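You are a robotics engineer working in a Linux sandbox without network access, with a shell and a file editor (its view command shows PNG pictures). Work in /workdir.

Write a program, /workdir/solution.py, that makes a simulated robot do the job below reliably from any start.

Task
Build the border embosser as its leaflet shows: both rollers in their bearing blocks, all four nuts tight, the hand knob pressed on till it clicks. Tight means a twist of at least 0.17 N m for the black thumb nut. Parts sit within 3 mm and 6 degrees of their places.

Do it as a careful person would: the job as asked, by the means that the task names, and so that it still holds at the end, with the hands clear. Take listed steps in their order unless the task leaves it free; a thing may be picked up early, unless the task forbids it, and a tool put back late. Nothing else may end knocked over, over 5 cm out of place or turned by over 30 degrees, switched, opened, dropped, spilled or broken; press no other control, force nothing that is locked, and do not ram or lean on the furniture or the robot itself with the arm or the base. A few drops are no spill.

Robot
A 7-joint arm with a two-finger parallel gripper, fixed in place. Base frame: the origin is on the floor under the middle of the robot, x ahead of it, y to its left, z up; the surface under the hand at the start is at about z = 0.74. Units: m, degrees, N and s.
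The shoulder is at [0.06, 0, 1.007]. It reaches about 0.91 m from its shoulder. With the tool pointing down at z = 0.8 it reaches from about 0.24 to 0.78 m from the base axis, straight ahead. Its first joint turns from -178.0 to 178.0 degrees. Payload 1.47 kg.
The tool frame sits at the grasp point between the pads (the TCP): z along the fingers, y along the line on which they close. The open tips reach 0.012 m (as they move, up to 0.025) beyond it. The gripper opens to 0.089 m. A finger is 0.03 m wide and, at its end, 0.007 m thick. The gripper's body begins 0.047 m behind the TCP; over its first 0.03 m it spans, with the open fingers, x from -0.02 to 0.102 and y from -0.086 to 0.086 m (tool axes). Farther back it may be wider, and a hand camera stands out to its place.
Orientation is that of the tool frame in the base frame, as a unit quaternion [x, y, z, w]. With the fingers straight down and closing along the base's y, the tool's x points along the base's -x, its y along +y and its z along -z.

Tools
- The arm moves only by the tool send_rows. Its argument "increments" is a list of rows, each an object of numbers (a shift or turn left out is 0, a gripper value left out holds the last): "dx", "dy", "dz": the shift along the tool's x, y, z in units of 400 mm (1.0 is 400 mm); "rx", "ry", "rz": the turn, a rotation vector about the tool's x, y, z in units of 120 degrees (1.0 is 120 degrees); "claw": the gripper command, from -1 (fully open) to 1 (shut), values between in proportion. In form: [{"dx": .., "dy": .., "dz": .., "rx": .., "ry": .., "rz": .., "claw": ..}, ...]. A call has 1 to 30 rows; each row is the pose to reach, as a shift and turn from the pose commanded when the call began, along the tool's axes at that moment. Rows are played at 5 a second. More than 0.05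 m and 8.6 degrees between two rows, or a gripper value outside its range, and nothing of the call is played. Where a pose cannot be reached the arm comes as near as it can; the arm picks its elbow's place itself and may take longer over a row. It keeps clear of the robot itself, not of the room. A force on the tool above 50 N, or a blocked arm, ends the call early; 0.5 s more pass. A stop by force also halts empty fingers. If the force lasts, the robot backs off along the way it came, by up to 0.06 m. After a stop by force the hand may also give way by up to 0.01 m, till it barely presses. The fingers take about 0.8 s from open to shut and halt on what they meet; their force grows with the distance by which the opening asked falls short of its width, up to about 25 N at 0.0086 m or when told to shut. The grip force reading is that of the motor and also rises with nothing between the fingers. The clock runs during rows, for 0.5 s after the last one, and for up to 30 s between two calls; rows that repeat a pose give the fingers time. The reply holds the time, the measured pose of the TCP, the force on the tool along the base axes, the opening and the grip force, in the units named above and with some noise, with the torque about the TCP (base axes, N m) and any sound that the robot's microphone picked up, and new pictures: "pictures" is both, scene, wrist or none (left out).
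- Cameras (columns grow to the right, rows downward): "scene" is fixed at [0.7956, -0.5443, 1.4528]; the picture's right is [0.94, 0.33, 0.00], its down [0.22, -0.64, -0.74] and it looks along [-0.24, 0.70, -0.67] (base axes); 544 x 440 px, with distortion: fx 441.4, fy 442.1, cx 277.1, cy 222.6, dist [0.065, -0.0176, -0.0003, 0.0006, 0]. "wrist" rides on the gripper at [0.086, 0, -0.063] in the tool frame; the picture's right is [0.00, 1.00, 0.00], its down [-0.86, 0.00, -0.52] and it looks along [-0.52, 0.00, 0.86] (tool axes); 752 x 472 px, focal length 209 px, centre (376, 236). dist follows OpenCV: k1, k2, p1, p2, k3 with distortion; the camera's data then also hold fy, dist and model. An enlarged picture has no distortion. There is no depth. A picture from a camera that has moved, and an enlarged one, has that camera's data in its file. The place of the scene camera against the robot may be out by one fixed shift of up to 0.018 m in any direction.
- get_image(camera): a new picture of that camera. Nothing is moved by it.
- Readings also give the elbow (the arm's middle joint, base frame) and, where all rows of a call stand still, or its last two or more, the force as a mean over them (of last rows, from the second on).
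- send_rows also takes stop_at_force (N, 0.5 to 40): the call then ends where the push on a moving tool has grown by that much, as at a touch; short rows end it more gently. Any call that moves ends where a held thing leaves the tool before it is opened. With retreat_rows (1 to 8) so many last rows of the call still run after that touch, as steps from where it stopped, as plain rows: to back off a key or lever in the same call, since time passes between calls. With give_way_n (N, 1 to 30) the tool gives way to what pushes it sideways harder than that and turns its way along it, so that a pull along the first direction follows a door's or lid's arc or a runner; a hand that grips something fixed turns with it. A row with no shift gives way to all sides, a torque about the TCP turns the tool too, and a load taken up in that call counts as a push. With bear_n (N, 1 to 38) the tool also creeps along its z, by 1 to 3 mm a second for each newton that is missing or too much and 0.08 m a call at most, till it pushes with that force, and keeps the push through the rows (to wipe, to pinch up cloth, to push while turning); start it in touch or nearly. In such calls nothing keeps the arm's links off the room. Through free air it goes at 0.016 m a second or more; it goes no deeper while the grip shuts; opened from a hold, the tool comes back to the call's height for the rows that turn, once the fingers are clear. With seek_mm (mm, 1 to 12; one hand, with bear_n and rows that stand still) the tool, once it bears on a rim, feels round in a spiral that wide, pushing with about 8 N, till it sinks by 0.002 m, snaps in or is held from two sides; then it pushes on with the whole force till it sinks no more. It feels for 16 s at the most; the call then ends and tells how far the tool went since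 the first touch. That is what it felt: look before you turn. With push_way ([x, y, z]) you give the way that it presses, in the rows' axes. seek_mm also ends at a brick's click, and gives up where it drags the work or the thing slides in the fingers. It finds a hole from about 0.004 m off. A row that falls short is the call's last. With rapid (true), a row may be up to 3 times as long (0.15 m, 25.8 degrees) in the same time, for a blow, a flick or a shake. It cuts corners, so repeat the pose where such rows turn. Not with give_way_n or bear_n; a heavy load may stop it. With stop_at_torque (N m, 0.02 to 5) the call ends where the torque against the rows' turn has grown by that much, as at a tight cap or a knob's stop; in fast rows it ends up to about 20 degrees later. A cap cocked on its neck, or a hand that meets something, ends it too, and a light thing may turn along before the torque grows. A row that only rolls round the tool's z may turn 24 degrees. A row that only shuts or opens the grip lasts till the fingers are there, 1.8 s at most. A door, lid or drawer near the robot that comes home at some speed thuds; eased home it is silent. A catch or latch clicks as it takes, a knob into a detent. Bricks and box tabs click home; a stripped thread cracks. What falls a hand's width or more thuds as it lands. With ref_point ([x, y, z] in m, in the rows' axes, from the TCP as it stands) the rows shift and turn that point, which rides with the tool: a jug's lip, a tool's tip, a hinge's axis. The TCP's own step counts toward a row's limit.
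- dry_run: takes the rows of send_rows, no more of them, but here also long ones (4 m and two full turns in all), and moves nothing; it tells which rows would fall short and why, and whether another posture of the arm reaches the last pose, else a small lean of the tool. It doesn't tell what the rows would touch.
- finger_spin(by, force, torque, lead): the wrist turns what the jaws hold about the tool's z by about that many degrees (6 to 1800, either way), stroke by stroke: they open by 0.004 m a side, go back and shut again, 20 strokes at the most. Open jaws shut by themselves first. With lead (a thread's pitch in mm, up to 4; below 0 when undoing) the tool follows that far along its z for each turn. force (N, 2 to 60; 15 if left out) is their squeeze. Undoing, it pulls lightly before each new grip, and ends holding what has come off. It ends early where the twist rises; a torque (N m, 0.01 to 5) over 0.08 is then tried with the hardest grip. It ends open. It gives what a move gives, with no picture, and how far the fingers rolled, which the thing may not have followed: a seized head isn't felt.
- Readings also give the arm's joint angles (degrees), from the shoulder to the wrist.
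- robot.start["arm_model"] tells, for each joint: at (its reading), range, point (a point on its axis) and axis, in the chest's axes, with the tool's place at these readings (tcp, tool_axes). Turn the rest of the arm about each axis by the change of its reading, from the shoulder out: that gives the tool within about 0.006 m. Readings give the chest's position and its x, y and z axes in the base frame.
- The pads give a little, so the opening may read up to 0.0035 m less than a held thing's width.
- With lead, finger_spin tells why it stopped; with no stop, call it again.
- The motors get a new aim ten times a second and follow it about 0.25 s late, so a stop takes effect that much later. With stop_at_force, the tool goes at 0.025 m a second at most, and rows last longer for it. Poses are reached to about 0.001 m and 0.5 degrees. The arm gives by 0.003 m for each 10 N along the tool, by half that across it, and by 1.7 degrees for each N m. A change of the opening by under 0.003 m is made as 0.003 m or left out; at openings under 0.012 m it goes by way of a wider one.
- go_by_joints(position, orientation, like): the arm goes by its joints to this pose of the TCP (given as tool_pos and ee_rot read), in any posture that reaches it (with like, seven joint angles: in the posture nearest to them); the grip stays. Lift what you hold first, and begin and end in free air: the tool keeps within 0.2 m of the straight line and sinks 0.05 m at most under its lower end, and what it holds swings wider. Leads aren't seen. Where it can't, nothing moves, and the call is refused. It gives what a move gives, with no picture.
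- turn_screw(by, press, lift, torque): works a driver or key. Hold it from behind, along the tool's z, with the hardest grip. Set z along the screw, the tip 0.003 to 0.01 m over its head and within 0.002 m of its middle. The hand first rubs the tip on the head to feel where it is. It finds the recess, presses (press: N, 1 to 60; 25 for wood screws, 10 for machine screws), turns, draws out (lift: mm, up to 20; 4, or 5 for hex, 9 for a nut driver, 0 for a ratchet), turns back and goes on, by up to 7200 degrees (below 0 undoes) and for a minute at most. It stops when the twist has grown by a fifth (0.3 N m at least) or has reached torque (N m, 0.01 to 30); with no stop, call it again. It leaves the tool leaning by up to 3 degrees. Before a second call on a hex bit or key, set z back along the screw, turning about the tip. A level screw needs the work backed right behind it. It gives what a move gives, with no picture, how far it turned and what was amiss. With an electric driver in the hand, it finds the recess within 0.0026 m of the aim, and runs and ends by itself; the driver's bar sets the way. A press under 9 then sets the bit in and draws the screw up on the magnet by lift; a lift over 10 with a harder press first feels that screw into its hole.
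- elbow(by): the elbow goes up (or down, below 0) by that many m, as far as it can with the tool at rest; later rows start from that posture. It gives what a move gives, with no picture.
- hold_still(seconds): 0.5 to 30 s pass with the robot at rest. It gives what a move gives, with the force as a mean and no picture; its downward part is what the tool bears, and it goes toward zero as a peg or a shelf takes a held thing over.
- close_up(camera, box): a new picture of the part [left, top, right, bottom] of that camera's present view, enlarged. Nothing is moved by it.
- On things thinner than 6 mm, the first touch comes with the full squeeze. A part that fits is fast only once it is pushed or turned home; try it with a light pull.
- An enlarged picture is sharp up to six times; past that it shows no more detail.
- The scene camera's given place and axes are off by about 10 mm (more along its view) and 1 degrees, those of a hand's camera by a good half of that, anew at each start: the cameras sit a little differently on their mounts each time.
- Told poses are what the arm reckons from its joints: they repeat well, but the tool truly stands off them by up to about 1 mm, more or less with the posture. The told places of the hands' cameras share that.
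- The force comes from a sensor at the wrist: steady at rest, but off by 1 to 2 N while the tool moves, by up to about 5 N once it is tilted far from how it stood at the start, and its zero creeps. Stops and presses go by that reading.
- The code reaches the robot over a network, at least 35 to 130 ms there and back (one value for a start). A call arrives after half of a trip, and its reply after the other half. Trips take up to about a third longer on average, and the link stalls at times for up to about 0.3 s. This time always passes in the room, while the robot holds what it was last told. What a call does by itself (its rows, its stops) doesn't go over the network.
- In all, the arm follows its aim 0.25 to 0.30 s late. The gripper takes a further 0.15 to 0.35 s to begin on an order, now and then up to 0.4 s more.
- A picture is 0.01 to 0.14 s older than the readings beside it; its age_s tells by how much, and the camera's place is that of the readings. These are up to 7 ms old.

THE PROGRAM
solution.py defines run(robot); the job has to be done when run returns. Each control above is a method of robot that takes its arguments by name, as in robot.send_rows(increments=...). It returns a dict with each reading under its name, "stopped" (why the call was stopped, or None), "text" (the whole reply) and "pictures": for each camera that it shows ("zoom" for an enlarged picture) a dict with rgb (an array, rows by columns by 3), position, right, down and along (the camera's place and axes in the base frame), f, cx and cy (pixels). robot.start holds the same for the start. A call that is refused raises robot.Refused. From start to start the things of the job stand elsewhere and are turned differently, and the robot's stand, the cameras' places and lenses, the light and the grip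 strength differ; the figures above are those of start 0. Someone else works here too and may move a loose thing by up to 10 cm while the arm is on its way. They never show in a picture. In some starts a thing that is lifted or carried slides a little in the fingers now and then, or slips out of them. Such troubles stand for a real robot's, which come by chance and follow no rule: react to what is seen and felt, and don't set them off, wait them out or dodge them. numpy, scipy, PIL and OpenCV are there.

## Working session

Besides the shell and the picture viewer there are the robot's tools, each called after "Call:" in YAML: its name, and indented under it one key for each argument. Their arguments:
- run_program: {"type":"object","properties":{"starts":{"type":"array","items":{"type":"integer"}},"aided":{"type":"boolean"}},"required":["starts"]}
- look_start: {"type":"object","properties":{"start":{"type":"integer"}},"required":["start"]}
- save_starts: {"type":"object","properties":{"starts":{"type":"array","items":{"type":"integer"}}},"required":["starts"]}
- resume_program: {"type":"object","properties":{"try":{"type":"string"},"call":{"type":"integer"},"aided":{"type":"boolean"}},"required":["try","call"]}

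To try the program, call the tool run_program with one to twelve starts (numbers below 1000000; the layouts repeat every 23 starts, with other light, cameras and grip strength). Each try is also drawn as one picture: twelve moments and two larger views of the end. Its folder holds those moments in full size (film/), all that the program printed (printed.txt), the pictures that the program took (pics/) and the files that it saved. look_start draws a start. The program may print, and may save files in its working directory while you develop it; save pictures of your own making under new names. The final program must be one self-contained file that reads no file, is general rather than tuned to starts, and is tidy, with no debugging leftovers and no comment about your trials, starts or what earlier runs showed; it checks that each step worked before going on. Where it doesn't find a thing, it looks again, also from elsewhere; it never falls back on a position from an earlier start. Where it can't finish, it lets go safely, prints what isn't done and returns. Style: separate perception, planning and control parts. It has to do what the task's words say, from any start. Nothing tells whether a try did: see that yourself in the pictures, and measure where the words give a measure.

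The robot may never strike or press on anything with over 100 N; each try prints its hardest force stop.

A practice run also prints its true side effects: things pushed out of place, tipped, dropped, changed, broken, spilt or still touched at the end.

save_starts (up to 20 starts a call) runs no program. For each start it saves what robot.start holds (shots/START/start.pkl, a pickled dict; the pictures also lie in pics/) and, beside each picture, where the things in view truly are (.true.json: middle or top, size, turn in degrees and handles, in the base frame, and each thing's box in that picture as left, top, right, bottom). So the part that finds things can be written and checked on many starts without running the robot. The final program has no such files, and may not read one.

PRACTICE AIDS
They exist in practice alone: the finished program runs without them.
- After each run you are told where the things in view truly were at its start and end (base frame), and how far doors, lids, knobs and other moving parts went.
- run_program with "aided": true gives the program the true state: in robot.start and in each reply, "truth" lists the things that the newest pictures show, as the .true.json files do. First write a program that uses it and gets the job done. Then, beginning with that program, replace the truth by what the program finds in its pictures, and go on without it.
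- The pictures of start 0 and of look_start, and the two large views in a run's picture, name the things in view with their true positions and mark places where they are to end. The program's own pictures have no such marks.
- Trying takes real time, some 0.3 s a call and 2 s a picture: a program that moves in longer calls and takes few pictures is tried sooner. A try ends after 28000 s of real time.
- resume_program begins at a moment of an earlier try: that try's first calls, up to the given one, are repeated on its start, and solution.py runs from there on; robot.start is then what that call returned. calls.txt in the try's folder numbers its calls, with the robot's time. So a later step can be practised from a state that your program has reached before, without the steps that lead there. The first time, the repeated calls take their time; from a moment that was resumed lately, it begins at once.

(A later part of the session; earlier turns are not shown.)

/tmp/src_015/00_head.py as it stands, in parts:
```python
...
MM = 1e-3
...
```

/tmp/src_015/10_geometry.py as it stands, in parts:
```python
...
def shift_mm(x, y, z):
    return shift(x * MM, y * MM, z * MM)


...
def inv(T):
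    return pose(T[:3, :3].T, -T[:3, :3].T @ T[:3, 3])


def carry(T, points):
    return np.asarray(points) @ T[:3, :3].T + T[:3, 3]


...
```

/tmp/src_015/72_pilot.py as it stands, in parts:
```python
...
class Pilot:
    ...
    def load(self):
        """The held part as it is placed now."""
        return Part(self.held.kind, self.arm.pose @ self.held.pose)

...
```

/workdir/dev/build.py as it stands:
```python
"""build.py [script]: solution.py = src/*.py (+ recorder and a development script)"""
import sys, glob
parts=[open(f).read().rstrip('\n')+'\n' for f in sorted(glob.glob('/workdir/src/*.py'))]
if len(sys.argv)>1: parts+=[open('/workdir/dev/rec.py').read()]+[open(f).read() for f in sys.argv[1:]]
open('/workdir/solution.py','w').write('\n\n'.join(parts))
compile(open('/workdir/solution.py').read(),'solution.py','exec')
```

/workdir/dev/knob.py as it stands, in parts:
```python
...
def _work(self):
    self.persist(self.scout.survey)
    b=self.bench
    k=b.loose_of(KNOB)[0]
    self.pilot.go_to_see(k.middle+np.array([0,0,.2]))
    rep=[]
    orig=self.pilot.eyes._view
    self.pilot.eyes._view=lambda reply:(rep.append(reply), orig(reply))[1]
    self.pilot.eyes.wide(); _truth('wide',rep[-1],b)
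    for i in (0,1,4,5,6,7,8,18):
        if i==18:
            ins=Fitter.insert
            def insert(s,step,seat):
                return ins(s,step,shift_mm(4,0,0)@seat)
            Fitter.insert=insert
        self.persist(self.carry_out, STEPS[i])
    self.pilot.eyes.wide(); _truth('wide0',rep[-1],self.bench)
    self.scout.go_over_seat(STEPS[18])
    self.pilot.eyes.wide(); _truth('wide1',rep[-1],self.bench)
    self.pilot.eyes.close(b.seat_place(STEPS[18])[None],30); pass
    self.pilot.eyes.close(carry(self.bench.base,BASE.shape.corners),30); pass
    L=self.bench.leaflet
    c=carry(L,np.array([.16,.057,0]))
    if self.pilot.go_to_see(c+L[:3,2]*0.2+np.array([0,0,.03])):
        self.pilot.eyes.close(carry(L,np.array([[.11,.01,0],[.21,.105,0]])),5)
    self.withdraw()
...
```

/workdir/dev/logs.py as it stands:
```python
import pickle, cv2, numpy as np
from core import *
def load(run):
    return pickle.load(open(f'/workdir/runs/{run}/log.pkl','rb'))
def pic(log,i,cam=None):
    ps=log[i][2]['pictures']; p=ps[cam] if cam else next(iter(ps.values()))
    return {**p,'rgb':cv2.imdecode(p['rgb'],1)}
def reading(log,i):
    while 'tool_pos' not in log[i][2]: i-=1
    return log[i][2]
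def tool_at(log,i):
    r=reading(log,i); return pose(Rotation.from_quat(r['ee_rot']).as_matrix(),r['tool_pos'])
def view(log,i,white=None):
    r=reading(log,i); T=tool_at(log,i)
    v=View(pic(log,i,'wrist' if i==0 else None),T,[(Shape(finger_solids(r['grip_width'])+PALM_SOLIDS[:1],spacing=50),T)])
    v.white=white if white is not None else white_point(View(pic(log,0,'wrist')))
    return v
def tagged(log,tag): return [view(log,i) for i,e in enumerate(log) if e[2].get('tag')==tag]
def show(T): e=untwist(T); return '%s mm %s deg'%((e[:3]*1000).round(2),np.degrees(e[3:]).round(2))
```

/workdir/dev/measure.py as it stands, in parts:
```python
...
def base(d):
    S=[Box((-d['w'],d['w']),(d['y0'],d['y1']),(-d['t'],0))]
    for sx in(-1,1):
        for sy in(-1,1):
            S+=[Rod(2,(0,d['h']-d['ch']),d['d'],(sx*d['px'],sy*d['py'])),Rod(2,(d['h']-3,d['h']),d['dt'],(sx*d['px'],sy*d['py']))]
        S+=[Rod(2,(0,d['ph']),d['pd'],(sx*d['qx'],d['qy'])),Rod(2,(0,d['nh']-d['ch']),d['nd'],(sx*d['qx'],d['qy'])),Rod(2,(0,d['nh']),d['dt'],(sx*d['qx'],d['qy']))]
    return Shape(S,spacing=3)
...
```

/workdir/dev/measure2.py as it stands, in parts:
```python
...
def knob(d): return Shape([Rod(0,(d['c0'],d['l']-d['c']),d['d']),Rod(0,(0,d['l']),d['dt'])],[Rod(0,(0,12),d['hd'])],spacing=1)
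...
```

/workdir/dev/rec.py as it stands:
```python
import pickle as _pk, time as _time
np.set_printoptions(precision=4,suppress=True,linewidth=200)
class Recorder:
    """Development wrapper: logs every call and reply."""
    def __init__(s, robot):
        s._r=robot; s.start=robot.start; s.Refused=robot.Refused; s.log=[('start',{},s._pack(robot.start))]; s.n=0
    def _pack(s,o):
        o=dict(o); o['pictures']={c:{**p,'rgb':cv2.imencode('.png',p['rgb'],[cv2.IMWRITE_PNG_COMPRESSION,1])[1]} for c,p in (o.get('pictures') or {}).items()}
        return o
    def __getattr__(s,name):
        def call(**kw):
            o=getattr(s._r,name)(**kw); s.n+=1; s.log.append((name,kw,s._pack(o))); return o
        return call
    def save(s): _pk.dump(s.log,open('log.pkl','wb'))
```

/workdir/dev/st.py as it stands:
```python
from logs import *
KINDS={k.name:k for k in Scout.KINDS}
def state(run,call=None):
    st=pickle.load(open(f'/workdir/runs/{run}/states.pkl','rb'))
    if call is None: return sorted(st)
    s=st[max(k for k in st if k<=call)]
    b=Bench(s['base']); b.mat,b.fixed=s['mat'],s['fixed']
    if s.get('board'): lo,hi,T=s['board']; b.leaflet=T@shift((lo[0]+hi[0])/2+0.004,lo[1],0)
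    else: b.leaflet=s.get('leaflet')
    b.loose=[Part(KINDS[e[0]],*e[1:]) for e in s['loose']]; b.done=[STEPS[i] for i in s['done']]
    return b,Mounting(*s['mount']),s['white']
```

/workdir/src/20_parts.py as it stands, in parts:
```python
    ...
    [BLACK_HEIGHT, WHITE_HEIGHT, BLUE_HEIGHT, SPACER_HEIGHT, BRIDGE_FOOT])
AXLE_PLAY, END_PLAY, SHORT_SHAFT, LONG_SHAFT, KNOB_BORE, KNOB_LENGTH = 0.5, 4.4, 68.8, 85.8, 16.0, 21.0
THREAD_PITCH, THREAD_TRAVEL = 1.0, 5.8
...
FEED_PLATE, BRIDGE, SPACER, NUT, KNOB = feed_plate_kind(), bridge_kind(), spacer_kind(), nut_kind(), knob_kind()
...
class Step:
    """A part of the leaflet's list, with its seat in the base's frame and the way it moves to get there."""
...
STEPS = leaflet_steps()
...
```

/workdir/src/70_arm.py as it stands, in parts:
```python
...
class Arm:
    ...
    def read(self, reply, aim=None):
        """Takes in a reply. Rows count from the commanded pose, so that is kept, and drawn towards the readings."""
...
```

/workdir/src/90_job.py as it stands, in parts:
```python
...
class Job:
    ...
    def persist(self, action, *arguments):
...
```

```bash
cd /workdir && python3 - <<'EOF'
s=open('dev/knob.py').read()
a=s.index("        if i==18:"); b=s.index("        self.persist(self.carry_out, STEPS[i])")
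s=s[:a]+s[b:]
s+="\nSTEPS[18]=Step(KNOB, shift_mm(4,0,0)@STEPS[18].seat, 12*MM, way=-X)\nJob.TRIES=3\n"
open('dev/knob.py','w').write(s)
EOF
python3 dev/build.py dev/knob.py dev/trace.py
```

```text
(no output)
```

Call:
run_program:
  starts: [21]
  aided: true

```text
start 21: the program ran to its end; ended at 675 s after 422 calls; force stops 0; side effects: em knob is still touched; picture: runs/021_start21/film.png
truly, at the start (base frame, m): black bearing block middle [0.243, 0.54, 0.758], turned 9.0 degrees; black bearing block middle [0.174, 0.626, 0.752], turned -160.0 degrees; white bearing block middle [0.35, 0.562, 0.761], turned -45.0 degrees; white bearing block middle [0.272, 0.484, 0.761], turned -45.0 degrees; blue bearing block middle [0.494, 0.654, 0.748], turned -162.0 degrees; blue bearing block middle [0.337, 0.403, 0.754], turned -171.0 degrees; black rubber roller middle [0.732, 0.194, 0.761], turned -135.0 degrees; gold pattern roller middle [0.688, 0.139, 0.761], turned -136.0 degrees; silver feed plate middle [0.362, 0.276, 0.761], turned -50.0 degrees; cream bridge middle [0.198, 0.41, 0.762], turned -45.0 degrees; red spacer middle [0.541, 0.122, 0.753], turned 126.0 degrees; red spacer middle [0.635, 0.059, 0.753], turned 28.0 degrees; red spacer middle [0.607, 0.151, 0.753], turned -141.0 degrees; red spacer middle [0.666, -0.052, 0.753], turned 95.0 degrees; black thumb nut middle [0.509, 0.092, 0.753], turned -45.0 degrees; black thumb nut middle [0.564, -0.033, 0.753], turned -113.0 degrees
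truly, at the end (base frame, m): black bearing block middle [0.467, 0.391, 0.772], turned -46.0 degrees; black bearing block middle [0.55, 0.304, 0.772], turned 133.0 degrees; white bearing block middle [0.468, 0.392, 0.799], turned -47.0 degrees; white bearing block middle [0.55, 0.304, 0.799], turned -47.0 degrees; blue bearing block middle [0.557, 0.293, 0.826], turned 134.0 degrees; blue bearing block middle [0.559, 0.451, 0.752], turned 126.0 degrees; black rubber roller middle [0.73, 0.197, 0.761], turned -135.0 degrees; gold pattern roller middle [0.514, 0.341, 0.816], turned 41.0 degrees; silver feed plate middle [0.36, 0.278, 0.761], turned -50.0 degrees; cream bridge middle [0.196, 0.412, 0.762], turned -45.0 degrees; red spacer middle [0.539, 0.124, 0.753], turned 127.0 degrees; red spacer middle [0.633, 0.061, 0.753], turned 28.0 degrees; red spacer middle [0.605, 0.153, 0.753], turned -141.0 degrees; red spacer middle [0.665, -0.05, 0.753], turned 95.0 degrees; black thumb nut middle [0.507, 0.094, 0.753], turned -45.0 degrees; black thumb nut middle [0.563, -0.031, 0.753], turned -112.0 degrees
ck [68.94 -0.69 54.72] F -4.2 False None
back [68.91 -0.74 54.65] F -3.4 False None
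back [68.88 -0.32 54.39] F -2.4 False None
back [68.91 -0.36 54.65] F -0.6 False None
back [69.26 -0.66 54.75] F 0.6 False None
back [71.64 -0.53 54.29] F -0.5 False None
back [71.74 -0.87 54.55] F 0.2 False None
mid [69.55 -0.66 54.75] F -0.2 False None
held gold pattern roller [0.519, 0.34, 0.815] [ 6.2 -0.  54.2] [0.029, 0.029, 0.155]
held n 16
Setback: the hand knob is not on its seat.
start [75.65 -0.15 54.12] F -3.6 False None
step [74.6  -0.21 54.08] F -4.5 False None
step [74.53 -0.14 54.08] F -4.5 False None
step [74.46 -0.07 54.18] F -4.5 False None
step [74.37 -0.15 54.3 ] F -6.2 False None
step [74.37 -0.15 54.4 ] F -6.1 False None
step [74.34 -0.2  54.45] F -7.1 False None
step [74.27 -0.13 54.54] F -7.0 False None
step [74.27 -0.13 54.54] F -6.9 False None
step [73.9  -0.3  54.85] F -7.7 False None
step [73.83 -0.68 55.14] F -8.6 False None
step [73.76 -0.75 55.24] F -9.3 False None
step [73.69 -0.68 55.14] F -9.2 False None
push 3 [73.18 -0.2  54.93] F -0.4 False stopped in row 9: the force on
held gold pattern roller [0.525, 0.336, 0.84] [11.7  1.2 77.9] [0.029, 0.029, 0.155]
held n 16
push 6 [73.07 -0.07 54.33] F -5.6 False None
held gold pattern roller [0.525, 0.336, 0.839] [11.7  1.2 76.9] [0.029, 0.029, 0.155]
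held n 16
push 10 [72.98 -0.42 54.76] F -10.5 False None
held gold pattern roller [0.525, 0.336, 0.84] [11.7  1.2 77.9] [0.029, 0.029, 0.155]
held n 16
back [72.52 -0.43 54.88] F -10.3 False None
back [72.42 -0.51 54.92] F -8.8 False None
back [72.35 -0.49 54.82] F -8.0 False None
back [72.3  -0.43 54.8 ] F -6.6 False None
back [72.26 -0.47 54.75] F -5.0 False None
back [72.25 -0.18 54.75] F -4.2 False None
back [72.18 -0.11 54.85] F -3.4 False None
back [72.38  0.37 54.08] F -2.6 False None
mid [72.21  0.12 54.11] F -9.2 False None
held gold pattern roller [0.524, 0.337, 0.839] [10.3  1.2 76.8] [0.029, 0.029, 0.155]
held n 16
Setback: the hand knob is not on its seat.
Setback: the hand knob would not go in.
Traceback (most recent call last):
  File "solution.py", line 2334, in run
    try: _real_run(r)
         ~~~~~~~~~^^^
  File "solution.py", line 2208, in run
    Job(robot).work()
    ~~~~~~~~~~~~~~~^^
  File "solution.py", line 2260, in _work
    self.persist(self.carry_out, STEPS[i])
    ~~~~~~~~~~~~^^^^^^^^^^^^^^^^^^^^^^^^^^
  File "solution.py", line 2113, in persist
    raise GiveUp(last)
<run_path>.GiveUp: the hand knob would not go in
```

```bash
cd /workdir && head -40 runs/021_start21/printed.txt; grep -n -A30 "STEP 18" runs/021_start21/trace.txt | head -60 | cut -c1-200; echo; grep -A14 "STEP 18" runs/018_start*/trace.txt | cut -c14-220
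```

```text
wide gold pattern roller [0.688, 0.139, 0.761] [268.2 -22.9   1.2] [0.029, 0.029, 0.155]
wide n 16
start [73.09 -0.22 54.7 ] F -0.1 False None
step [73.16 -0.15 54.5 ] F -0.0 False None
step [72.6   0.13 54.2 ] F -0.7 False None
step [72.53  0.2  54.2 ] F -0.6 False None
step [71.33 -0.16 54.3 ] F -0.7 False None
step [71.26 -0.23 54.2 ] F -0.5 False None
step [70.55  0.48 54.1 ] F -0.8 False None
step [70.48  0.55 54.1 ] F -0.7 False None
step [70.16  0.32 54.45] F -1.7 False None
step [69.27  0.18 54.3 ] F -0.1 False None
step [69.25 -0.04 54.55] F -2.4 False None
step [69.16 -0.19 54.47] F -2.9 False None
step [69.19 -0.17 54.43] F -3.8 False None
push 3 [69.26 -0.49 54.63] F -1.0 False stopped in row 8: the force on
held gold pattern roller [0.519, 0.341, 0.815] [ 5.5  0.7 54.2] [0.029, 0.029, 0.155]
held n 16
push 6 [69.19 -0.52 54.53] F -1.0 False stopped in row 12: the force o
held gold pattern roller [0.519, 0.341, 0.815] [ 5.5  0.7 54.2] [0.029, 0.029, 0.155]
held n 16
push 10 [69.14 -0.87 54.93] F -5.8 False None
held gold pattern roller [0.518, 0.341, 0.815] [ 4.8 -0.  54.2] [0.029, 0.029, 0.155]
held n 16
back [69.07 -0.8  55.03] F -5.7 False None
back [68.94 -0.69 54.72] F -4.2 False None
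back [68.91 -0.74 54.65] F -3.4 False None
back [68.88 -0.32 54.39] F -2.4 False None
back [68.91 -0.36 54.65] F -0.6 False None
back [69.26 -0.66 54.75] F 0.6 False None
back [71.64 -0.53 54.29] F -0.5 False None
back [71.74 -0.87 54.55] F 0.2 False None
mid [69.55 -0.66 54.75] F -0.2 False None
held gold pattern roller [0.519, 0.34, 0.815] [ 6.2 -0.  54.2] [0.029, 0.029, 0.155]
held n 16
Setback: the hand knob is not on its seat.
start [75.65 -0.15 54.12] F -3.6 False None
step [74.6  -0.21 54.08] F -4.5 False None
step [74.53 -0.14 54.08] F -4.5 False None
step [74.46 -0.07 54.18] F -4.5 False None
85: 182    322 STEP 18 hand knob rss 276
86- 182    322    take [  69. -173.    7.] cost 12 lean 0/0 roll 68/73 [ 18.   0. -15.]
87- 184    325    look_again ('0.88', '[1.3 0.1 1.2] [ 0. -0. -0.]')
88- 188    332    held w 44.6 [ 0.2  0.1 -0.3]
89- 191    336       base [-0.3 -0.1 -0.3] [ 0.2 -0.1 -0.2] 0.82 z 760.8
90- 191    336    in hand [0.5 0.2 0.6] [ 0.  -0.6 -0.1] [0.4 0.2 0.6] 0.89
91- 198    347    inserted [-0.7  0.2 -0.2] [ 0.1 -0.4  0. ] [ 0.3 -0.2 -1. ] [ 45.8  32.8 -20.7  97.3  13.7  52.1  64.9]
92- 198    347    knob before [73.1 -0.2 54.7] False
93- 224    377       stop: stopped in row 8: the force on the tool changed by as much as was asked; the commanded pose now lies on the ro | heard None F [ 1.  -1.2 -0.5] w 0.0446
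94- 229    382       stop: stopped in row 12: the force on the tool changed by as much as was asked; the commanded pose now lies on the r | heard None F [ 1.  -0.9 -0.4] w 0.0446
95- 257    407    knob after [69.5 -0.7 54.8] [-0.3  0.3 -1.4]
96- 262    412       base [-1.3  0.1 -0.4] [-0.1  0.3 -0.1] 0.80 z 760.4
97- 262    412    seat ('0.86', '[-3.3 -0.7  1.4] [ 0.  -0.  -0.3]')
98- 262    412 !! carry_out Setback the hand knob is not on its seat
99: 262    412 STEP 18 hand knob rss 276
100- 266    417       base [ 0.4 -0.2 -0.1] [-0.3 -0.1  0.1] 0.80 z 760.3
101- 266    417    seat None
102- 266    417    take [81. -1. 56.] cost 12 lean 0/0 roll 74/73 [ 18.   0. -15.]
103- 268    421    look_again ('0.88', '[ 0.1 -0.  -0.7] [-0.  -0.3  0.1]')
104- 272    429       stop: stopped in row 5: the force on the tool changed by as much as was asked; the commanded pose now lies on the ro | heard None F [0.5 0.1 0.5] w 0.0446
105- 273    431    held w 44.6 [ 0.85 -0.21  0.77]
106- 276    433       base [1.3 0.6 2.1] [ 0.6  0.8 -0.1] 0.62 z 762.3
107- 276    433    in hand [-0.2 -0.1  0.3] [ 0.  -0.1 -0.3] [-0.3 -0.1  0.3] 0.91
108- 278    438       stop: stopped in row 10: the force on the tool changed by as much as was asked; the commanded pose now lies on the r | heard None F [ 0.2  0.1 -1.3] w 0.0446
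109- 281    442       stop: None | heard pop F [ 1.3 -0.9  3.7] w 0.0446
110- 284    446       stop: stopped in row 2: the force on the tool changed by as much as was asked; the commanded pose now lies on the ro | heard None F [ 1.1 -0.6 -1.5] w 0.0446
111- 287    449    inserted [1.8 0.1 0.4] [0.2 0.4 0.1] [ 3.4 -2.6 -2.8] [ 43.9  32.9 -19.2  96.9  13.6  52.2  64.7]
112- 287    449    knob before [75.6 -0.1 54.1] False
113- 313    481       stop: stopped in row 9: the force on the tool changed by as much as was asked; the commanded pose now lies on the ro | heard None F [ 0.7 -0.8 -2.7] w 0.0446
114- 348    512    knob after [72.2  0.1 54.1] [ 7.6 -5.6 -3.4]
115- 353    518       base [-1.8 -0.1 -1.4] [-0.3 -0.7  0.2] 0.64 z 760.9
116- 353    518    seat ('0.83', '[5.9 0.4 0.4] [ 0.   7.3 -1.8]')
117- 353    518 !! carry_out Setback the hand knob is not on its seat
118: 353    518 STEP 18 hand knob rss 283
119- 357    524       base [-0.1  0.3 -0.2] [ 0.2 -0.1 -0. ] 0.68 z 760.7
120- 357    524    seat ('0.49', '[ 5.9 -0.1 -0.2] [ 0.1  2.5 -1.2]')
121- 357    524    take [90. -0. 54.] cost 13 lean 3/0 roll 74/73 [ 18.   0. -15.]
122- 359    528    look_again ('0.86', '[1.1 0.3 1.6] [-0.   7.1  0. ]')
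123- 363    535    held w 44.6 [-0.1  0.3  0.3]
124- 366    538       base [ 0.1 -0.8 -1.5] [-0.5 -0.2  0.2] 0.61 z 759.2
125- 366    538    in hand [-0.4  0.1  0.8] [ 0.  -0.1 -0.1] [-0.4  0.1  0.8] 0.90
126- 371    547       stop: stopped in row 3: the force on the tool changed by as much as was asked; the commanded pose now lies on the ro | heard None F [ 1.  -0.6 -0.3] w 0.0446
127- 373    550       stop: stopped in row 4: the force on the tool changed by as much as was asked; the commanded pose now lies on the ro | heard None F [ 1.  -0.7 -0.1] w 0.0446
128- 374    551    SEEK from [80.3 -0.  55.2]
129- 375    568    SEEK to [78.7 -1.9 60.3]  [0.2148, 0.1251, 1.228] joints allow a turn about the tool's z of: [130.0, -280.0] the tool went since the first touch: [-0.0024, 0.0, 0.0051] chest positi
130- 380    572       base [-2.1 -1.5 -0.7] [ 0.2 -0.2 -1.2] 0.48 z 758.6
131- 380    572    in hand [0.5 0.1 0.1] [-0.  -1.2 -0.1] [ 0.1  0.1 -0.1] 0.91
132- 384    581       stop: stopped in row 6: the force on the tool changed by as much as was asked; the commanded pose now lies on the ro | heard None F [-0.2  0.4  1.2] w 0.0446
133- 387    585       stop: stopped in row 2: the force on the tool changed by as much as was asked; the commanded pose now lies on the ro | heard None F [ 2.1 -0.6  1.4] w 0.0446
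134- 389    588       stop: stopped in row 4: the force on the tool changed by as much as was asked; the commanded pose now lies on the ro | heard None F [ 1.2 -1.   0.4] w 0.0446
135- 390    589    SEEK from [81.4 -0.  55.6]
136- 391    606    SEEK to [79.3  3.9 56.7]  [0.208, 0.118, 1.237] joints allow a turn about the tool's z of: [130.0, -280.0] the tool went since the first touch: [0.0007, 0.0037, 0.0012] chest positi
137- 395    610       base [-2.9  1.3 -0.8] [0.1 0.2 0.8] 0.57 z 757.8
138- 395    610    in hand [ 0.4  0.2 -0.1] [-0.  -1.4 -0.1] [-0.   0.2 -0.3] 0.91
139- 401    620       stop: stopped in row 6: the force on the tool changed by as much as was asked; the commanded pose now lies on the ro | heard None F [ 0.3 -0.9  0. ] w 0.0446
140- 403    623       stop: stopped in row 4: the force on the tool changed by as much as was asked; the commanded pose now lies on the ro | heard None F [ 0.4 -0.5  0. ] w 0.0446
141- 404    624    SEEK from [86.2 -0.4 54.3]
142- 405    642    SEEK to [85.5 -0.1 52.7] 2171, 0.1238, 1.2282] joints allow a turn about the tool's z of: [130.0, -280.0] the tool went since the first touch: [0.0006, 0.0013, -0.0015] chest positi
143- 410    646       base [0.5 0.5 1.3] [ 0.2  0.1 -0. ] 0.56 z 759.1
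144- 410    646    in hand [ 0.2 -0.1  0.1] [-0.  -0.1  0. ] [ 0.2 -0.1  0. ] 0.91

t18/trace.txt: 513   1542 STEP 18 hand knob rss 263
t18/trace.txt- 513   1542    take [  69. -174.    8.] cost 20 lean 0/0 roll 76/79 [22.  0. 15.]
t18/trace.txt- 515   1550    look_again ('0.86', '[1.1 0.2 0.6] [-0.  -0.  -0.7]')
t18/trace.txt- 519   1557    held w 44.5 [-0.3 -0.2 -0.6]
t18/trace.txt- 522   1560       base [-0.4  0.  -0.2] [ 0.1 -0.1 -0.1] 0.79 z 759.7
t18/trace.txt- 522   1560    in hand [-0.8  0.3  0.6] [ 0.  -0.7 -0.3] [-0.9  0.3  0.5] 0.86
t18/trace.txt- 529   1571       stop: None | heard snap F [ 1.6 -1.4  0.5] w 0.0445
t18/trace.txt- 529   1571    inserted [ 0.4 -0.3  0.3] [ 0.1 -0.5  0.1] [ 1.6 -1.4  0.5] [32.7 38.5  2.2 85.4 -3.1 56.  81. ]
t18/trace.txt- 529   1571    knob before [70.2 -0.3 54.8] True
t18/trace.txt- 532   1574    knob after [73.2 -0.6 54.8] [ 0.2  0.9 -0.1]
t18/trace.txt- 537   1579       base [0.2 0.  0.2] [0.  0.1 0.1] 0.78 z 759.9
t18/trace.txt- 537   1579    seat ('0.83', '[ 3.9 -0.4  1.6] [-0.  -0.  -0.4]')

t19/trace.txt: 510   1554 STEP 18 hand knob rss 263
t19/trace.txt- 510   1554    take [  70. -173.    8.] cost 20 lean 0/0 roll 72/77 [ 21.   0. -15.]
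t19/trace.txt- 512   1562    look_again ('0.87', '[ 1.1 -0.   0.7] [-0.  -0.  -0.1]')
t19/trace.txt- 516   1569    held w 44.5 [ 0.5  1.5 -1.5]
t19/trace.txt- 519   1572       base [-0.3  0.3 -0.2] [ 0.  0. -0.] 0.83 z 760.2
t19/trace.txt- 519   1572    in hand [-0.2  0.2  0.1] [ 0.  -0.6 -0.1] [-0.3  0.2  0. ] 0.86
t19/trace.txt- 524   1582       stop: None | heard snap F [ 2.5 -0.4 -0.7] w 0.0445
t19/trace.txt- 524   1582    inserted [ 0.3 -0.1 -0.6] [ 0.2 -0.2 -0.1] [ 2.5 -0.4 -0.7] [ 19.4  21.5  13.5 113.6  -7.   45.4  82.1]
t19/trace.txt- 524   1582    knob before [70.1  0.1 55.1] True
t19/trace.txt- 526   1584    knob after [72.9 -0.  55.1] [ 0.   1.9 -0.9]
t19/trace.txt- 531   1588       base [ 0.4 -0.1  0.2] [ 0.  0. -0.] 0.78 z 760.5
t19/trace.txt- 531   1588    seat ('0.82', '[2.9 0.2 1.4] [-0.  -0.1 -0.4]')

t21/trace.txt: 502   1530 STEP 18 hand knob rss 274
t21/trace.txt- 502   1530    take [  70. -173.    8.] cost 20 lean 0/0 roll 68/73 [ 21.   0. -15.]
t21/trace.txt- 504   1536    look_again ('0.88', '[1.2 0.3 1.3] [-0.  -0.  -0.3]')
t21/trace.txt- 508   1543    held w 44.6 [-0.7 -0.1 -0.3]
t21/trace.txt- 511   1546       base [0.3 0.2 0.8] [-0.2 -0.3  0.4] 0.84 z 760.3
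t21/trace.txt- 511   1546    in hand [0.3 0.1 0.3] [ 0.  -0.7 -0.1] [0.1 0.1 0.2] 0.89
t21/trace.txt- 516   1556       stop: None | heard snap F [ 1.4 -1.8  0.1] w 0.0446
t21/trace.txt- 516   1556    inserted [0.6 0.3 0.1] [-0.2  0.2 -0.1] [ 1.4 -1.8  0.1] [25.1 31.7  4.4 96.7 -4.3 52.  76.2]
t21/trace.txt- 516   1556    knob before [70.4 -0.3 54.4] True
t21/trace.txt- 518   1558    knob after [72.9 -0.3 54.3] [-0.8  0.8  0.4]
t21/trace.txt- 523   1563       base [-1.1  0.  -0.4] [ 0.2  0.3 -0.4] 0.81 z 759.9
t21/trace.txt- 523   1563    seat ('0.84', '[4.5 0.  1.8] [-0.  -0.1 -0.3]')

t22/trace.txt: 516   1522 STEP 18 hand knob rss 263
t22/trace.txt- 516   1522    take [  71. -172.    7.] cost 18 lean 0/0 roll 48/58 [22.  0. 15.]
t22/trace.txt- 518   1528    look_again ('0.87', '[ 1. -0.  1.] [-0.  -0.   0.3]')
t22/trace.txt- 522   1535    held w 44.4 [ 1.  -0.5  0. ]
t22/trace.txt- 525   1538       base [0.3 0.5 0.3] [ 0.3 -0.  -0.1] 0.83 z 760.2
t22/trace.txt- 525   1538    in hand [ 0.5  0.1 -0.1] [ 0.  -0.5 -0. ] [ 0.4  0.1 -0.2] 0.87
t22/trace.txt- 531   1550       stop: None | heard snap F [ 3.2 -2.4  0.4] w 0.0444
t22/trace.txt- 531   1550    inserted [ 0.3 -0.4  0.3] [-0.   0.1  0.2] [ 3.2 -2.4  0.4] [15.5 34.1 -2.6 92.8  1.3 52.9 57.8]
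t22/trace.txt- 531   1550    knob before [70.1 -0.4 54.8] True
t22/trace.txt- 534   1553    knob after [72.6 -0.7 54.6] [ 1.9 -0.6  0.2]
t22/trace.txt- 539   1557       base [-0.4  0.2 -0.2] [-0.   0.1  0.1] 0.82 z 760.1
t22/trace.txt- 539   1557    seat ('0.84', '[ 3.2 -0.6  1.5] [-0.   0.1 -0.5]')
```

```bash
cd /workdir && python3 - <<'EOF'
import sys; sys.path.insert(0,'dev')
from st import *
log=load('021_start21')
b,m,w=state('021_start21',182)
for i in range(194,283):
    r=log[i][2]
    if 'tool_pos' in r and (i<236 or r.get('heard')): print(i,log[i][0],r['time_s'],(carry(inv(b.base),np.array(r['tool_pos']))*1000).round(1),(b.base[:3,:3].T@r.get('mean force',r['ft_force'])).round(1),r.get('heard'))
print([(i,e[0],e[2]['heard']) for i,e in enumerate(log) if e[2].get('heard')])
print([i for i,e in enumerate(log) if any('knob' in t['name'] for t in e[2].get('truth',[]))])
EOF
```

```text
194 send_rows 342.1 [106.4   0.1  69.7] [-0.1  0.1  0.1] None
195 send_rows 343.1 [106.4   0.   71. ] [-0.1  0.  -0.1] None
196 send_rows 344.2 [105.6  -0.8  70.6] [-0.2  0.1 -0. ] None
197 send_rows 346.0 [99.  -0.7 70. ] [ 0.1 -0.1 -0.2] None
198 send_rows 347.3 [90.7 -0.6 70.3] [ 0.4  0.1 -1. ] None
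199 hold_still 348.4 [90.7 -0.5 70.1] [ 0.1  0.  -0.7] None
200 send_rows 349.4 [90.8 -0.5 70.1] [ 0.   0.1 -0.3] None
201 hold_still 350.5 [90.8 -0.5 70.1] [ 0.   0.1 -0.2] None
202 send_rows 351.5 [90.2 -0.3 69.8] [ 0.6 -0.1 -0.1] None
203 hold_still 352.6 [90.2 -0.2 69.8] [ 0.7 -0.1 -0.1] None
204 send_rows 353.7 [90.2 -0.2 69.8] [ 0.6 -0.2  0. ] None
205 hold_still 354.8 [90.1 -0.3 69.8] [ 0.6 -0.1 -0.1] None
206 send_rows 355.8 [89.  -0.5 69.9] [ 0.7  0.1 -0.1] None
207 hold_still 356.9 [88.9 -0.6 69.8] [ 0.7 -0.  -0. ] None
208 send_rows 358.0 [88.9 -0.6 69.8] [ 0.6 -0.  -0.1] None
209 hold_still 359.1 [88.9 -0.6 69.8] [ 0.5 -0.  -0.1] None
210 send_rows 360.1 [88.2  0.1 69.7] [ 0.8 -0.1  0.1] None
211 hold_still 361.2 [88.1  0.2 69.7] [0.8 0.  0. ] None
212 send_rows 362.2 [88.1  0.2 69.7] [ 0.8  0.1 -0.1] None
213 hold_still 363.3 [88.1  0.2 69.7] [ 0.7 -0.  -0. ] None
214 send_rows 364.6 [87.8 -0.  70.1] [ 2.5 -0.4  0.1] None
215 hold_still 365.7 [86.9 -0.2 69.8] [ 1.7 -0.5 -0.4] snap
216 send_rows 366.9 [86.9 -0.2 69.9] [ 0.1 -0.4 -0.7] None
217 hold_still 368.0 [86.9 -0.2 69.9] [ 0.1 -0.5 -0.8] None
218 send_rows 369.1 [86.8 -0.4 70.2] [ 2.  -0.4 -0.7] None
219 hold_still 370.2 [86.8 -0.3 70.1] [ 2.4 -0.6 -0.5] None
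220 send_rows 371.2 [86.8 -0.6 70.1] [ 2.9 -0.1 -0.4] None
221 hold_still 372.3 [86.8 -0.6 70.1] [ 2.9 -0.1 -0.4] None
222 send_rows 373.6 [86.8 -0.6 70.1] [ 3.8 -0.1 -0.2] None
223 hold_still 374.8 [86.8 -0.6 70.1] [ 3.8 -0.3 -0.3] None
224 send_rows 377.0 [86.8 -1.  70.3] [ 1.6 -0.1 -0.5] None
225 hold_still 378.1 [86.8 -1.1 70.3] [ 1.  -0.1 -0.4] None
229 send_rows 381.7 [86.8 -1.  70.2] [ 1.3  0.1 -0.4] None
230 hold_still 382.8 [86.8 -1.  70.2] [ 1.   0.2 -0.5] None
234 send_rows 386.0 [86.6 -1.5 70.7] [ 5.8  0.8 -0.5] None
235 hold_still 387.1 [86.6 -1.5 70.8] [ 5.8  0.8 -0.4] None
281 send_rows 441.6 [109.6  -0.6  64.8] [1.5 0.3 3.7] pop
[(215, 'hold_still', 'snap'), (281, 'send_rows', 'pop')]
[]
```

```bash
cd /workdir && sed -i 's/KNOB_BORE, KNOB_LENGTH = 0.5, 4.4, 68.8, 85.8, 16.0, 21.0/KNOB_BORE, KNOB_LENGTH = 0.5, 4.4, 68.8, 85.8, 14.0, 21.0/' src/20_parts.py && grep -n "KNOB_BORE" src/*.py; cat src/00_head.py src/10_geometry.py src/30_edges.py
```

```text
src/20_parts.py:14:AXLE_PLAY, END_PLAY, SHORT_SHAFT, LONG_SHAFT, KNOB_BORE, KNOB_LENGTH = 0.5, 4.4, 68.8, 85.8, 14.0, 21.0
src/20_parts.py:161:                  [Rod(0, (0, KNOB_BORE), 10.6)], spacing=1.5, rough=0.35)
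src/20_parts.py:215:            + [Step(KNOB, shift_mm(LONG_SHAFT - KNOB_BORE, 0, BLUE_LEVEL - AXLE_PLAY), KNOB_BORE * MM, way=-X)])
"""Builds the border embosser shown in its leaflet."""
import functools
import itertools
from dataclasses import dataclass, field

import cv2
import numpy as np
from scipy.optimize import least_squares
from scipy.sparse.csgraph import connected_components
from scipy.spatial import KDTree
from scipy.spatial.transform import Rotation

MM = 1e-3
TABLE_ABOUT = 0.74
# ======================================================================================
# Geometry: poses are 4 x 4 matrices, lengths are metres, angles are degrees
# ======================================================================================
X, Y, Z = np.eye(3)


def unit(v):
    return v / (np.linalg.norm(v, axis=-1, keepdims=True) + 1e-12)


def pose(rotation=np.eye(3), position=(0, 0, 0)):
    T = np.eye(4)
    T[:3, :3], T[:3, 3] = rotation, position
    return T


def shift(*vector):
    return pose(position=np.ravel(vector))


def shift_mm(x, y, z):
    return shift(x * MM, y * MM, z * MM)


def turn(axis, degrees, about=None):
    T = pose(Rotation.from_rotvec(unit(np.asarray(axis, float)) * degrees, degrees=True).as_matrix())
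    return T if about is None else shift(about) @ T @ shift(-about)


def twist(step):
    """The pose for a small step: a shift, then a rotation vector in radians."""
    return pose(Rotation.from_rotvec(step[3:]).as_matrix(), step[:3])


def untwist(T):
    return np.r_[T[:3, 3], Rotation.from_matrix(T[:3, :3]).as_rotvec()]


def inv(T):
    return pose(T[:3, :3].T, -T[:3, :3].T @ T[:3, 3])


def carry(T, points):
    return np.asarray(points) @ T[:3, :3].T + T[:3, 3]


def angle_between(a, b):
    return np.degrees(np.arccos(np.clip(unit(a) @ unit(b), -1, 1)))


def heading(v):
    return np.degrees(np.arctan2(v[..., 1], v[..., 0]))


def wrap(degrees):
    return (degrees + 180) % 360 - 180


def swing(a, b, about=None):
    """The smallest rotation that brings direction a onto direction b."""
    axis = np.cross(a, b)
    if np.linalg.norm(axis) < 1e-9:
        axis = np.cross(a, X if abs(unit(a)[0]) < 0.9 else Y)
    return turn(axis, angle_between(a, b), about)


def gap(A, B):
    """Distance and angle between two poses."""
    step = untwist(inv(A) @ B)
    return np.linalg.norm(step[:3]), np.degrees(np.linalg.norm(step[3:]))


def mean_rotation(poses):
    return Rotation.from_matrix([T[:3, :3] for T in poses]).mean().as_matrix()


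def line_samples(a, b, spacing):
    count = max(2, int(np.linalg.norm(b - a) / spacing + 0.37))
    points = a + np.outer((np.arange(count) + 0.5) / count, b - a)
    return points, np.tile(unit(b - a), (count, 1))


def lattice(low, high, spacing):
    """Evenly spread points that fill the range from low to high, its ends included."""
    axes = [np.linspace(a, b, int(np.ceil((b - a) / spacing)) + 1) for a, b in zip(low, high)]
    return np.stack(np.meshgrid(*axes, indexing='ij'), -1).reshape(-1, len(axes))


class Box:
    """A box along the axes of its part, given by its extents in millimetres."""

    def __init__(self, x, y, z, painted=True):
        self.low, self.high = np.sort(np.array([x, y, z], float) * MM, axis=1).T
        self.painted = painted

    def distance(self, points):
        out = np.maximum(self.low - points, points - self.high)
        return np.linalg.norm(np.maximum(out, 0), axis=-1) + np.minimum(out.max(-1), 0)

    def span(self, origin, rays, grow=0.0):
        """Where the rays from origin enter and leave the solid; they miss it where enter > leave."""
        rays = np.where(np.abs(rays) < 1e-12, 1e-12, rays)
        a, b = (self.low - grow - origin) / rays, (self.high + grow - origin) / rays
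        return np.minimum(a, b).max(-1), np.maximum(a, b).min(-1)

    def corners(self):
        return np.array(list(itertools.product(*zip(self.low, self.high))))

    def skin(self, spacing):
        points = lattice(self.low, self.high, spacing)
        return points[self.distance(points) > -1e-6]

    def edges(self, spacing):
        c = self.corners()
        return [line_samples(c[i], c[i + bit], spacing) for bit in (1, 2, 4) for i in range(8) if not i & bit]

    def outline(self, eye, spacing):
        return []


class Rod:
    """A cylinder along one axis of its part (0, 1 or 2), given in millimetres."""

    def __init__(self, axis, ends, diameter, at=(0, 0), painted=True):
        self.axis, self.across = axis, [k for k in range(3) if k != axis]
        self.ends, self.radius, self.at = np.sort(ends) * MM, diameter * MM / 2, np.array(at) * MM
        self.painted = painted
        self.low, self.high = self.point(self.ends[0], -self.radius), self.point(self.ends[1], self.radius)

    def point(self, along, offset):
        offset = self.at + offset
        points = np.empty(offset.shape[:-1] + (3,))
        points[..., self.axis], points[..., self.across] = along, offset
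        return points

    def distance(self, points):
        along = points[..., self.axis]
        a = np.maximum(self.ends[0] - along, along - self.ends[1])
        r = np.linalg.norm(points[..., self.across] - self.at, axis=-1) - self.radius
        return np.hypot(np.maximum(a, 0), np.maximum(r, 0)) + np.minimum(np.maximum(a, r), 0)

    def span(self, origin, rays, grow=0.0):
        o, d = origin[self.across] - self.at, rays[..., self.across]
        dd, od = (d * d).sum(-1) + 1e-18, d @ o
        disc = od ** 2 - dd * (o @ o - (self.radius + grow) ** 2)
        root = np.sqrt(np.maximum(disc, 0))
        along = np.where(np.abs(rays[..., self.axis]) < 1e-12, 1e-12, rays[..., self.axis])
        a, b = (self.ends[0] - grow - origin[self.axis]) / along, (self.ends[1] + grow - origin[self.axis]) / along
        enter = np.maximum((-od - root) / dd, np.minimum(a, b))
        leave = np.minimum((-od + root) / dd, np.maximum(a, b))
        return enter, np.where(disc > 0, leave, -np.inf)

    def corners(self):
        return np.vstack([self.rim(end, self.radius / 4)[0] for end in self.ends])

    def skin(self, spacing):
        ring = self.rim(0, spacing)[0][:, self.across] - self.at
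        side = [self.point(along, ring) for along in lattice(self.ends[:1], self.ends[1:], spacing)[:, 0]]
        return np.vstack(side + [self.point(end, ring[::2] * 0.55) for end in self.ends])

    def rim(self, along, spacing):
        count = max(20, int(2 * np.pi * self.radius / spacing + 0.37))
        a = (np.arange(count) + 0.5) * 2 * np.pi / count
        tangents = np.zeros((count, 3))
        tangents[:, self.across] = np.c_[-np.sin(a), np.cos(a)]
        return self.point(along, self.radius * np.c_[np.cos(a), np.sin(a)]), tangents

    def edges(self, spacing):
        return [self.rim(end, spacing) for end in self.ends]

    def side_line(self, offset, spacing):
        return line_samples(self.point(self.ends[0], offset), self.point(self.ends[1], offset), spacing)

    def outline(self, eye, spacing):
        """The two lines along which the round side turns away from the eye."""
        to_eye = eye[self.across] - self.at
        cos = self.radius / np.linalg.norm(to_eye)
        if cos >= 1:
            return []
        u = unit(to_eye)
        sideways = np.sqrt(1 - cos ** 2) * np.array([-u[1], u[0]])
        return [self.side_line(self.radius * (cos * u + s * sideways), spacing) for s in (-1, 1)]


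class Shape:
    """A union of solids less its bores, with the edges that a camera can find on it (to within rough mm)."""

    def __init__(self, solids, bores=(), extra_edges=(), spacing=2.0, rough=0.12):
        self.solids, self.bores, self.spacing, self.rough = list(solids), list(bores), spacing * MM, rough * MM
        self.corners = np.vstack([s.corners() for s in self.solids])
        self.low, self.high = self.corners.min(0), self.corners.max(0)
        self.centre, self.radius = (self.low + self.high) / 2, np.linalg.norm(self.high - self.low) / 2
        curves = [c for s in self.solids for c in s.edges(self.spacing)]
        curves += [c for b in self.bores for c in b.edges(self.spacing / 2)] + list(extra_edges)
        points, tangents = (np.vstack(c) for c in zip(*curves))
        keep = self.is_crease(points, tangents)
        self.edge_points, self.edge_tangents = points[keep], tangents[keep]

    def skin(self):
        """Points all over the surface, close enough that no finger fits between them."""
        points = np.vstack([s.skin(5 * MM) for s in self.solids])
        return points[self.distance(points) > -0.3 * MM]

    def distance(self, points):
        """Signed distance to the solids, with the bores counted as filled."""
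        return np.min([s.distance(points) for s in self.solids], axis=0)

    def contains(self, points):
        inside = self.distance(points) < 0
        for bore in self.bores:
            inside &= bore.distance(points) > 0
        return inside

    def is_crease(self, points, tangents):
        """Which points lie on a ridge, or in a corner that is more than the step standing for a chamfer."""
        u = unit(np.cross(tangents, [0.31, 0.53, 0.79]))
        v = np.cross(tangents, u)
        ring = np.array([np.cos(a) * u + np.sin(a) * v for a in np.arange(16) * np.pi / 8])
        near, far = (self.contains(points + radius * MM * ring).sum(0) for radius in (0.2, 2.2))
        return (near > 1) & (near < 7) | (near > 9) & (near < 15) & (far > 8)

    def first_hit(self, eye, rays, grow=0.0):
        """How far along each ray the shape is met (inf: never), and whether it is painted there."""
        holes = [b.span(eye, rays, 0.05 * MM - grow) for b in self.bores]
        hits = []
        for solid in self.solids:
            enter, leave = solid.span(eye, rays, grow)
            for hole_enter, hole_leave in holes:
                enter = np.where((hole_enter <= enter) & (enter < hole_leave), hole_leave, enter)
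            hits.append(np.where((enter < leave) & (leave > 0), enter, np.inf))
        return np.min(hits, axis=0), np.array([s.painted for s in self.solids])[np.argmin(hits, axis=0)]

    def hides(self, eye, points, grow):
        return self.first_hit(eye, points - eye, grow)[0] < 1

    def contour(self, eye):
        """Points and directions of all edges that show from the eye (in the shape's frame)."""
        lines = [c for s in self.solids for c in s.outline(eye, self.spacing)]
        points = np.vstack([self.edge_points] + [p for p, _ in lines])
        tangents = np.vstack([self.edge_tangents] + [t for _, t in lines])
        shows = ~self.hides(eye, points, -0.12 * MM)
        return points[shows], tangents[shows]


class Group:
    """Bodies (shape, pose) that move as one and can be fitted like a single shape."""

    def __init__(self, bodies, rough):
        self.bodies, self.centre, self.rough = bodies, bodies[0][0].centre, rough * MM

    def contour(self, eye):
        contours = [(*shape.contour(carry(inv(T), eye)), T) for shape, T in self.bodies]
        points = np.vstack([carry(T, p) for p, _, T in contours])
        tangents = np.vstack([t @ T[:3, :3].T for _, t, T in contours])
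        hidden = [shape.hides(carry(inv(T), eye), carry(inv(T), points), -0.12 * MM) for shape, T in self.bodies]
        shows = ~np.any(hidden, axis=0)
        return points[shows], tangents[shows]
# ======================================================================================
# Perception, part 1: fitting a known shape to the edges in pictures
# ======================================================================================
class View:
    """A picture with its pinhole camera. told is the camera's pose as the robot reports it."""

    def __init__(self, picture, tool=None, screens=()):
        axes = np.array([picture['right'], picture['down'], picture['along']], float).T
        self.camera = self.told = pose(Rotation.from_matrix(axes).as_matrix(), picture['position'])
        self.rgb, self.f = np.ascontiguousarray(picture['rgb']), picture['f']
        self.middle = np.array([picture['cx'], picture['cy']], float) - 0.5
        self.size = np.array(self.rgb.shape[1::-1])
        self.tool, self.screens, self.masks = tool, screens, {}
        self.white = np.full(3, 180, np.float32)

    def tones(self):
        return cv2.GaussianBlur(np.log(self.rgb.astype(np.float32) + 24), (0, 0), 0.7)

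    def colours(self):
        """Hue, saturation and brightness, with the light's own colour taken out."""
        return cv2.cvtColor(cv2.blur(self.rgb / self.white, (5, 5)), cv2.COLOR_RGB2HSV)

    @property
    def eye(self):
        return self.camera[:3, 3]

    def project(self, points):
        local = carry(inv(self.camera), points)
        depth = np.maximum(local[..., 2:], 1e-3)
        return self.middle + self.f * local[..., :2] / depth

    def rays(self, pixels):
        flat = (np.asarray(pixels, float) - self.middle) / self.f
        return np.concatenate([flat, np.ones_like(flat[..., :1])], -1) @ self.camera[:3, :3].T

    def on_level(self, pixels, height):
        """Where the rays through the pixels meet the horizontal plane at that height."""
        rays = self.rays(pixels)
        return self.eye + rays * ((height - self.eye[2]) / np.minimum(rays[..., 2:], -1e-3))

    def inside(self, pixels, margin=3):
        return ((pixels >= margin) & (pixels <= self.size - 1 - margin)).all(-1)

    def pixel_size(self, point):
        return max(carry(inv(self.camera), point)[2], 0.02) / self.f

    def unscreened(self, points, others=()):
        """Which points neither the hand nor the other bodies (shape, pose) hide."""
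        free = np.ones(len(points), bool)
        for shape, T in [*self.screens, *others]:
            back = inv(T)
            free &= ~shape.hides(carry(back, self.eye), carry(back, points), 0.8 * MM)
        return free


def sample(image, pixels):
    flat = pixels.reshape(len(pixels), -1, 2).astype(np.float32)
    values = cv2.remap(image, flat[..., 0], flat[..., 1], cv2.INTER_LINEAR, borderMode=cv2.BORDER_REPLICATE)
    return values.reshape(pixels.shape[:-1] + image.shape[2:])


class EdgeMatches:
    """The visible edge points of a shape in one view, each with the picture's edges found across it."""
    STEP, KEPT, FAINT, INDEPENDENT = 0.5, 4, 0.022, 30

    def __init__(self, view, shape, T, reach, others=()):
        self.view = view
        points, tangents = shape.contour(carry(inv(T), view.eye))
        world = carry(T, points)
        pixels = view.project(world)
        along = view.project(carry(T, points + 0.1 * MM * tangents)) - pixels
        keep = view.inside(pixels) & view.unscreened(world, others)
        keep &= np.linalg.norm(along, axis=1) * view.pixel_size(carry(T, shape.centre)) > 0.02 * MM
        self.share = keep.mean() if len(keep) else 0.0
        self.points, self.pixels, along = points[keep], pixels[keep], unit(along[keep])
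        cells = np.floor(self.pixels * view.pixel_size(carry(T, shape.centre)) / (2 * MM))
        self.distinct = np.unique(cells, axis=0, return_index=True)[1]
        self.normals = np.c_[-along[:, 1], along[:, 0]]
        self.offsets = self.strengths = np.zeros((0, self.KEPT))
        if keep.any():
            self._search(along, reach)

    def _search(self, along, reach):
        steps = np.arange(-np.ceil(reach) - 2, np.ceil(reach) + 2.01, self.STEP)
        line = self.pixels[:, None] + steps[:, None] * self.normals[:, None]
        profile = sum(sample(self.view.tones, line + k * along[:, None]) for k in (-2, -1, 0, 1, 2)) / 5
        slope = np.linalg.norm(profile[:, 2:] - profile[:, :-2], axis=2) / (2 * self.STEP * np.sqrt(3))
        before, at, after = slope[:, :-2], slope[:, 1:-1], slope[:, 2:]
        peaks = np.where((at >= before) & (at > after), at, 0)
        fine = steps[2:-2] + 0.5 * self.STEP * (before - after) / np.minimum(before - 2 * at + after, -1e-9)
        best = np.argsort(-peaks, axis=1)[:, :self.KEPT]
        peaks = np.take_along_axis(peaks, best, 1)
        self.offsets = np.where(peaks > 0, np.take_along_axis(fine, best, 1), 1e3)
        rank = np.sqrt(peaks / (peaks[:, :1] + 1e-9))
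        self.strengths = rank * peaks ** 2 / (peaks ** 2 + self.FAINT ** 2)

    def _likelihoods(self, T, sigma):
        moved = ((self.view.project(carry(T, self.points)) - self.pixels) * self.normals).sum(1)
        misses = self.offsets - moved[:, None]
        return misses, self.strengths * np.exp(-0.5 * (misses / sigma) ** 2)

    def support(self, T, sigma):
        return self._likelihoods(T, sigma)[1].max(1)

    def linearise(self, T, sigma):
        """Residuals in pixels, their weights, and their slopes for a step of the shape and of the camera.

        Neighbouring points err alike, so all of them together count as no more than INDEPENDENT.
        """
        misses, likely = self._likelihoods(T, sigma)
        total = likely.sum(1)
        residuals = (misses * likely).sum(1) / (total + 1e-9)
        to_camera = inv(self.view.camera) @ T
        local = carry(to_camera, self.points)
        pull = np.c_[self.normals, -(self.normals * local[:, :2]).sum(1) / local[:, 2]] * self.view.f / local[:, 2:]
        own = pull @ to_camera[:3, :3]
        weights = total / (total + 0.15) / sigma ** 2 * self.INDEPENDENT / max(len(total), self.INDEPENDENT)
        return residuals, weights, np.c_[own, np.cross(self.points, own)], -np.c_[pull, np.cross(local, pull)]


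@dataclass
class Fit:
    pose: np.ndarray
    support: float      # the share of the visible edges that the pictures bear out
    evidence: float     # the length of the edges that are borne out, less that of those that are not
    share: float        # the share of the edges that are in view
    spread: np.ndarray  # covariance of the pose, in the shape's own axes


def fit_shape(views, shape, guess, reach, others=(), slack=(30 * MM, 30.0), anchor=None):
    """Moves the shape from the guess, by up to about reach, till its edges lie on those of the views.

    slack tells how far (shift, degrees; one value or three each) the pose may be from anchor (default: the guess).
    """
    T, anchor = guess.copy(), guess if anchor is None else anchor
    firm = np.diag(1 / np.r_[np.broadcast_to(slack[0], 3), np.radians(np.broadcast_to(slack[1], 3))] ** 2)
    stages = max(2, int(np.ceil(np.log2(reach / (0.3 * MM)))) + 1)
    for stage in range(stages):
        blur = shape.rough if stage == stages - 1 else max(shape.rough, 0.5 * reach * 0.5 ** stage)
        sigmas = [max(0.9, blur / v.pixel_size(carry(T, shape.centre))) for v in views]
        matches = [EdgeMatches(v, shape, T, 2.5 * s + 1, others) for v, s in zip(views, sigmas)]
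        for _ in range(5):
            normal, right = firm.copy(), -firm @ untwist(inv(anchor) @ T)
            for match, sigma in zip(matches, sigmas):
                residuals, weights, slopes, _ = match.linearise(T, sigma)
                weighted = slopes.T * weights
                normal += weighted @ slopes
                right += weighted @ residuals
            T = T @ twist(np.linalg.solve(normal, right))
    supports = [m.support(T, max(1.0, 2 * shape.rough / m.view.pixel_size(carry(T, shape.centre)))) for m in matches]
    evidence = sum((2.5 * support[m.distinct] - 1.5).sum() for m, support in zip(matches, supports))
    support = np.concatenate(supports)
    return Fit(T, support.mean() if len(support) > 12 else 0.0, evidence, max(m.share for m in matches),
               np.linalg.inv(normal))
```

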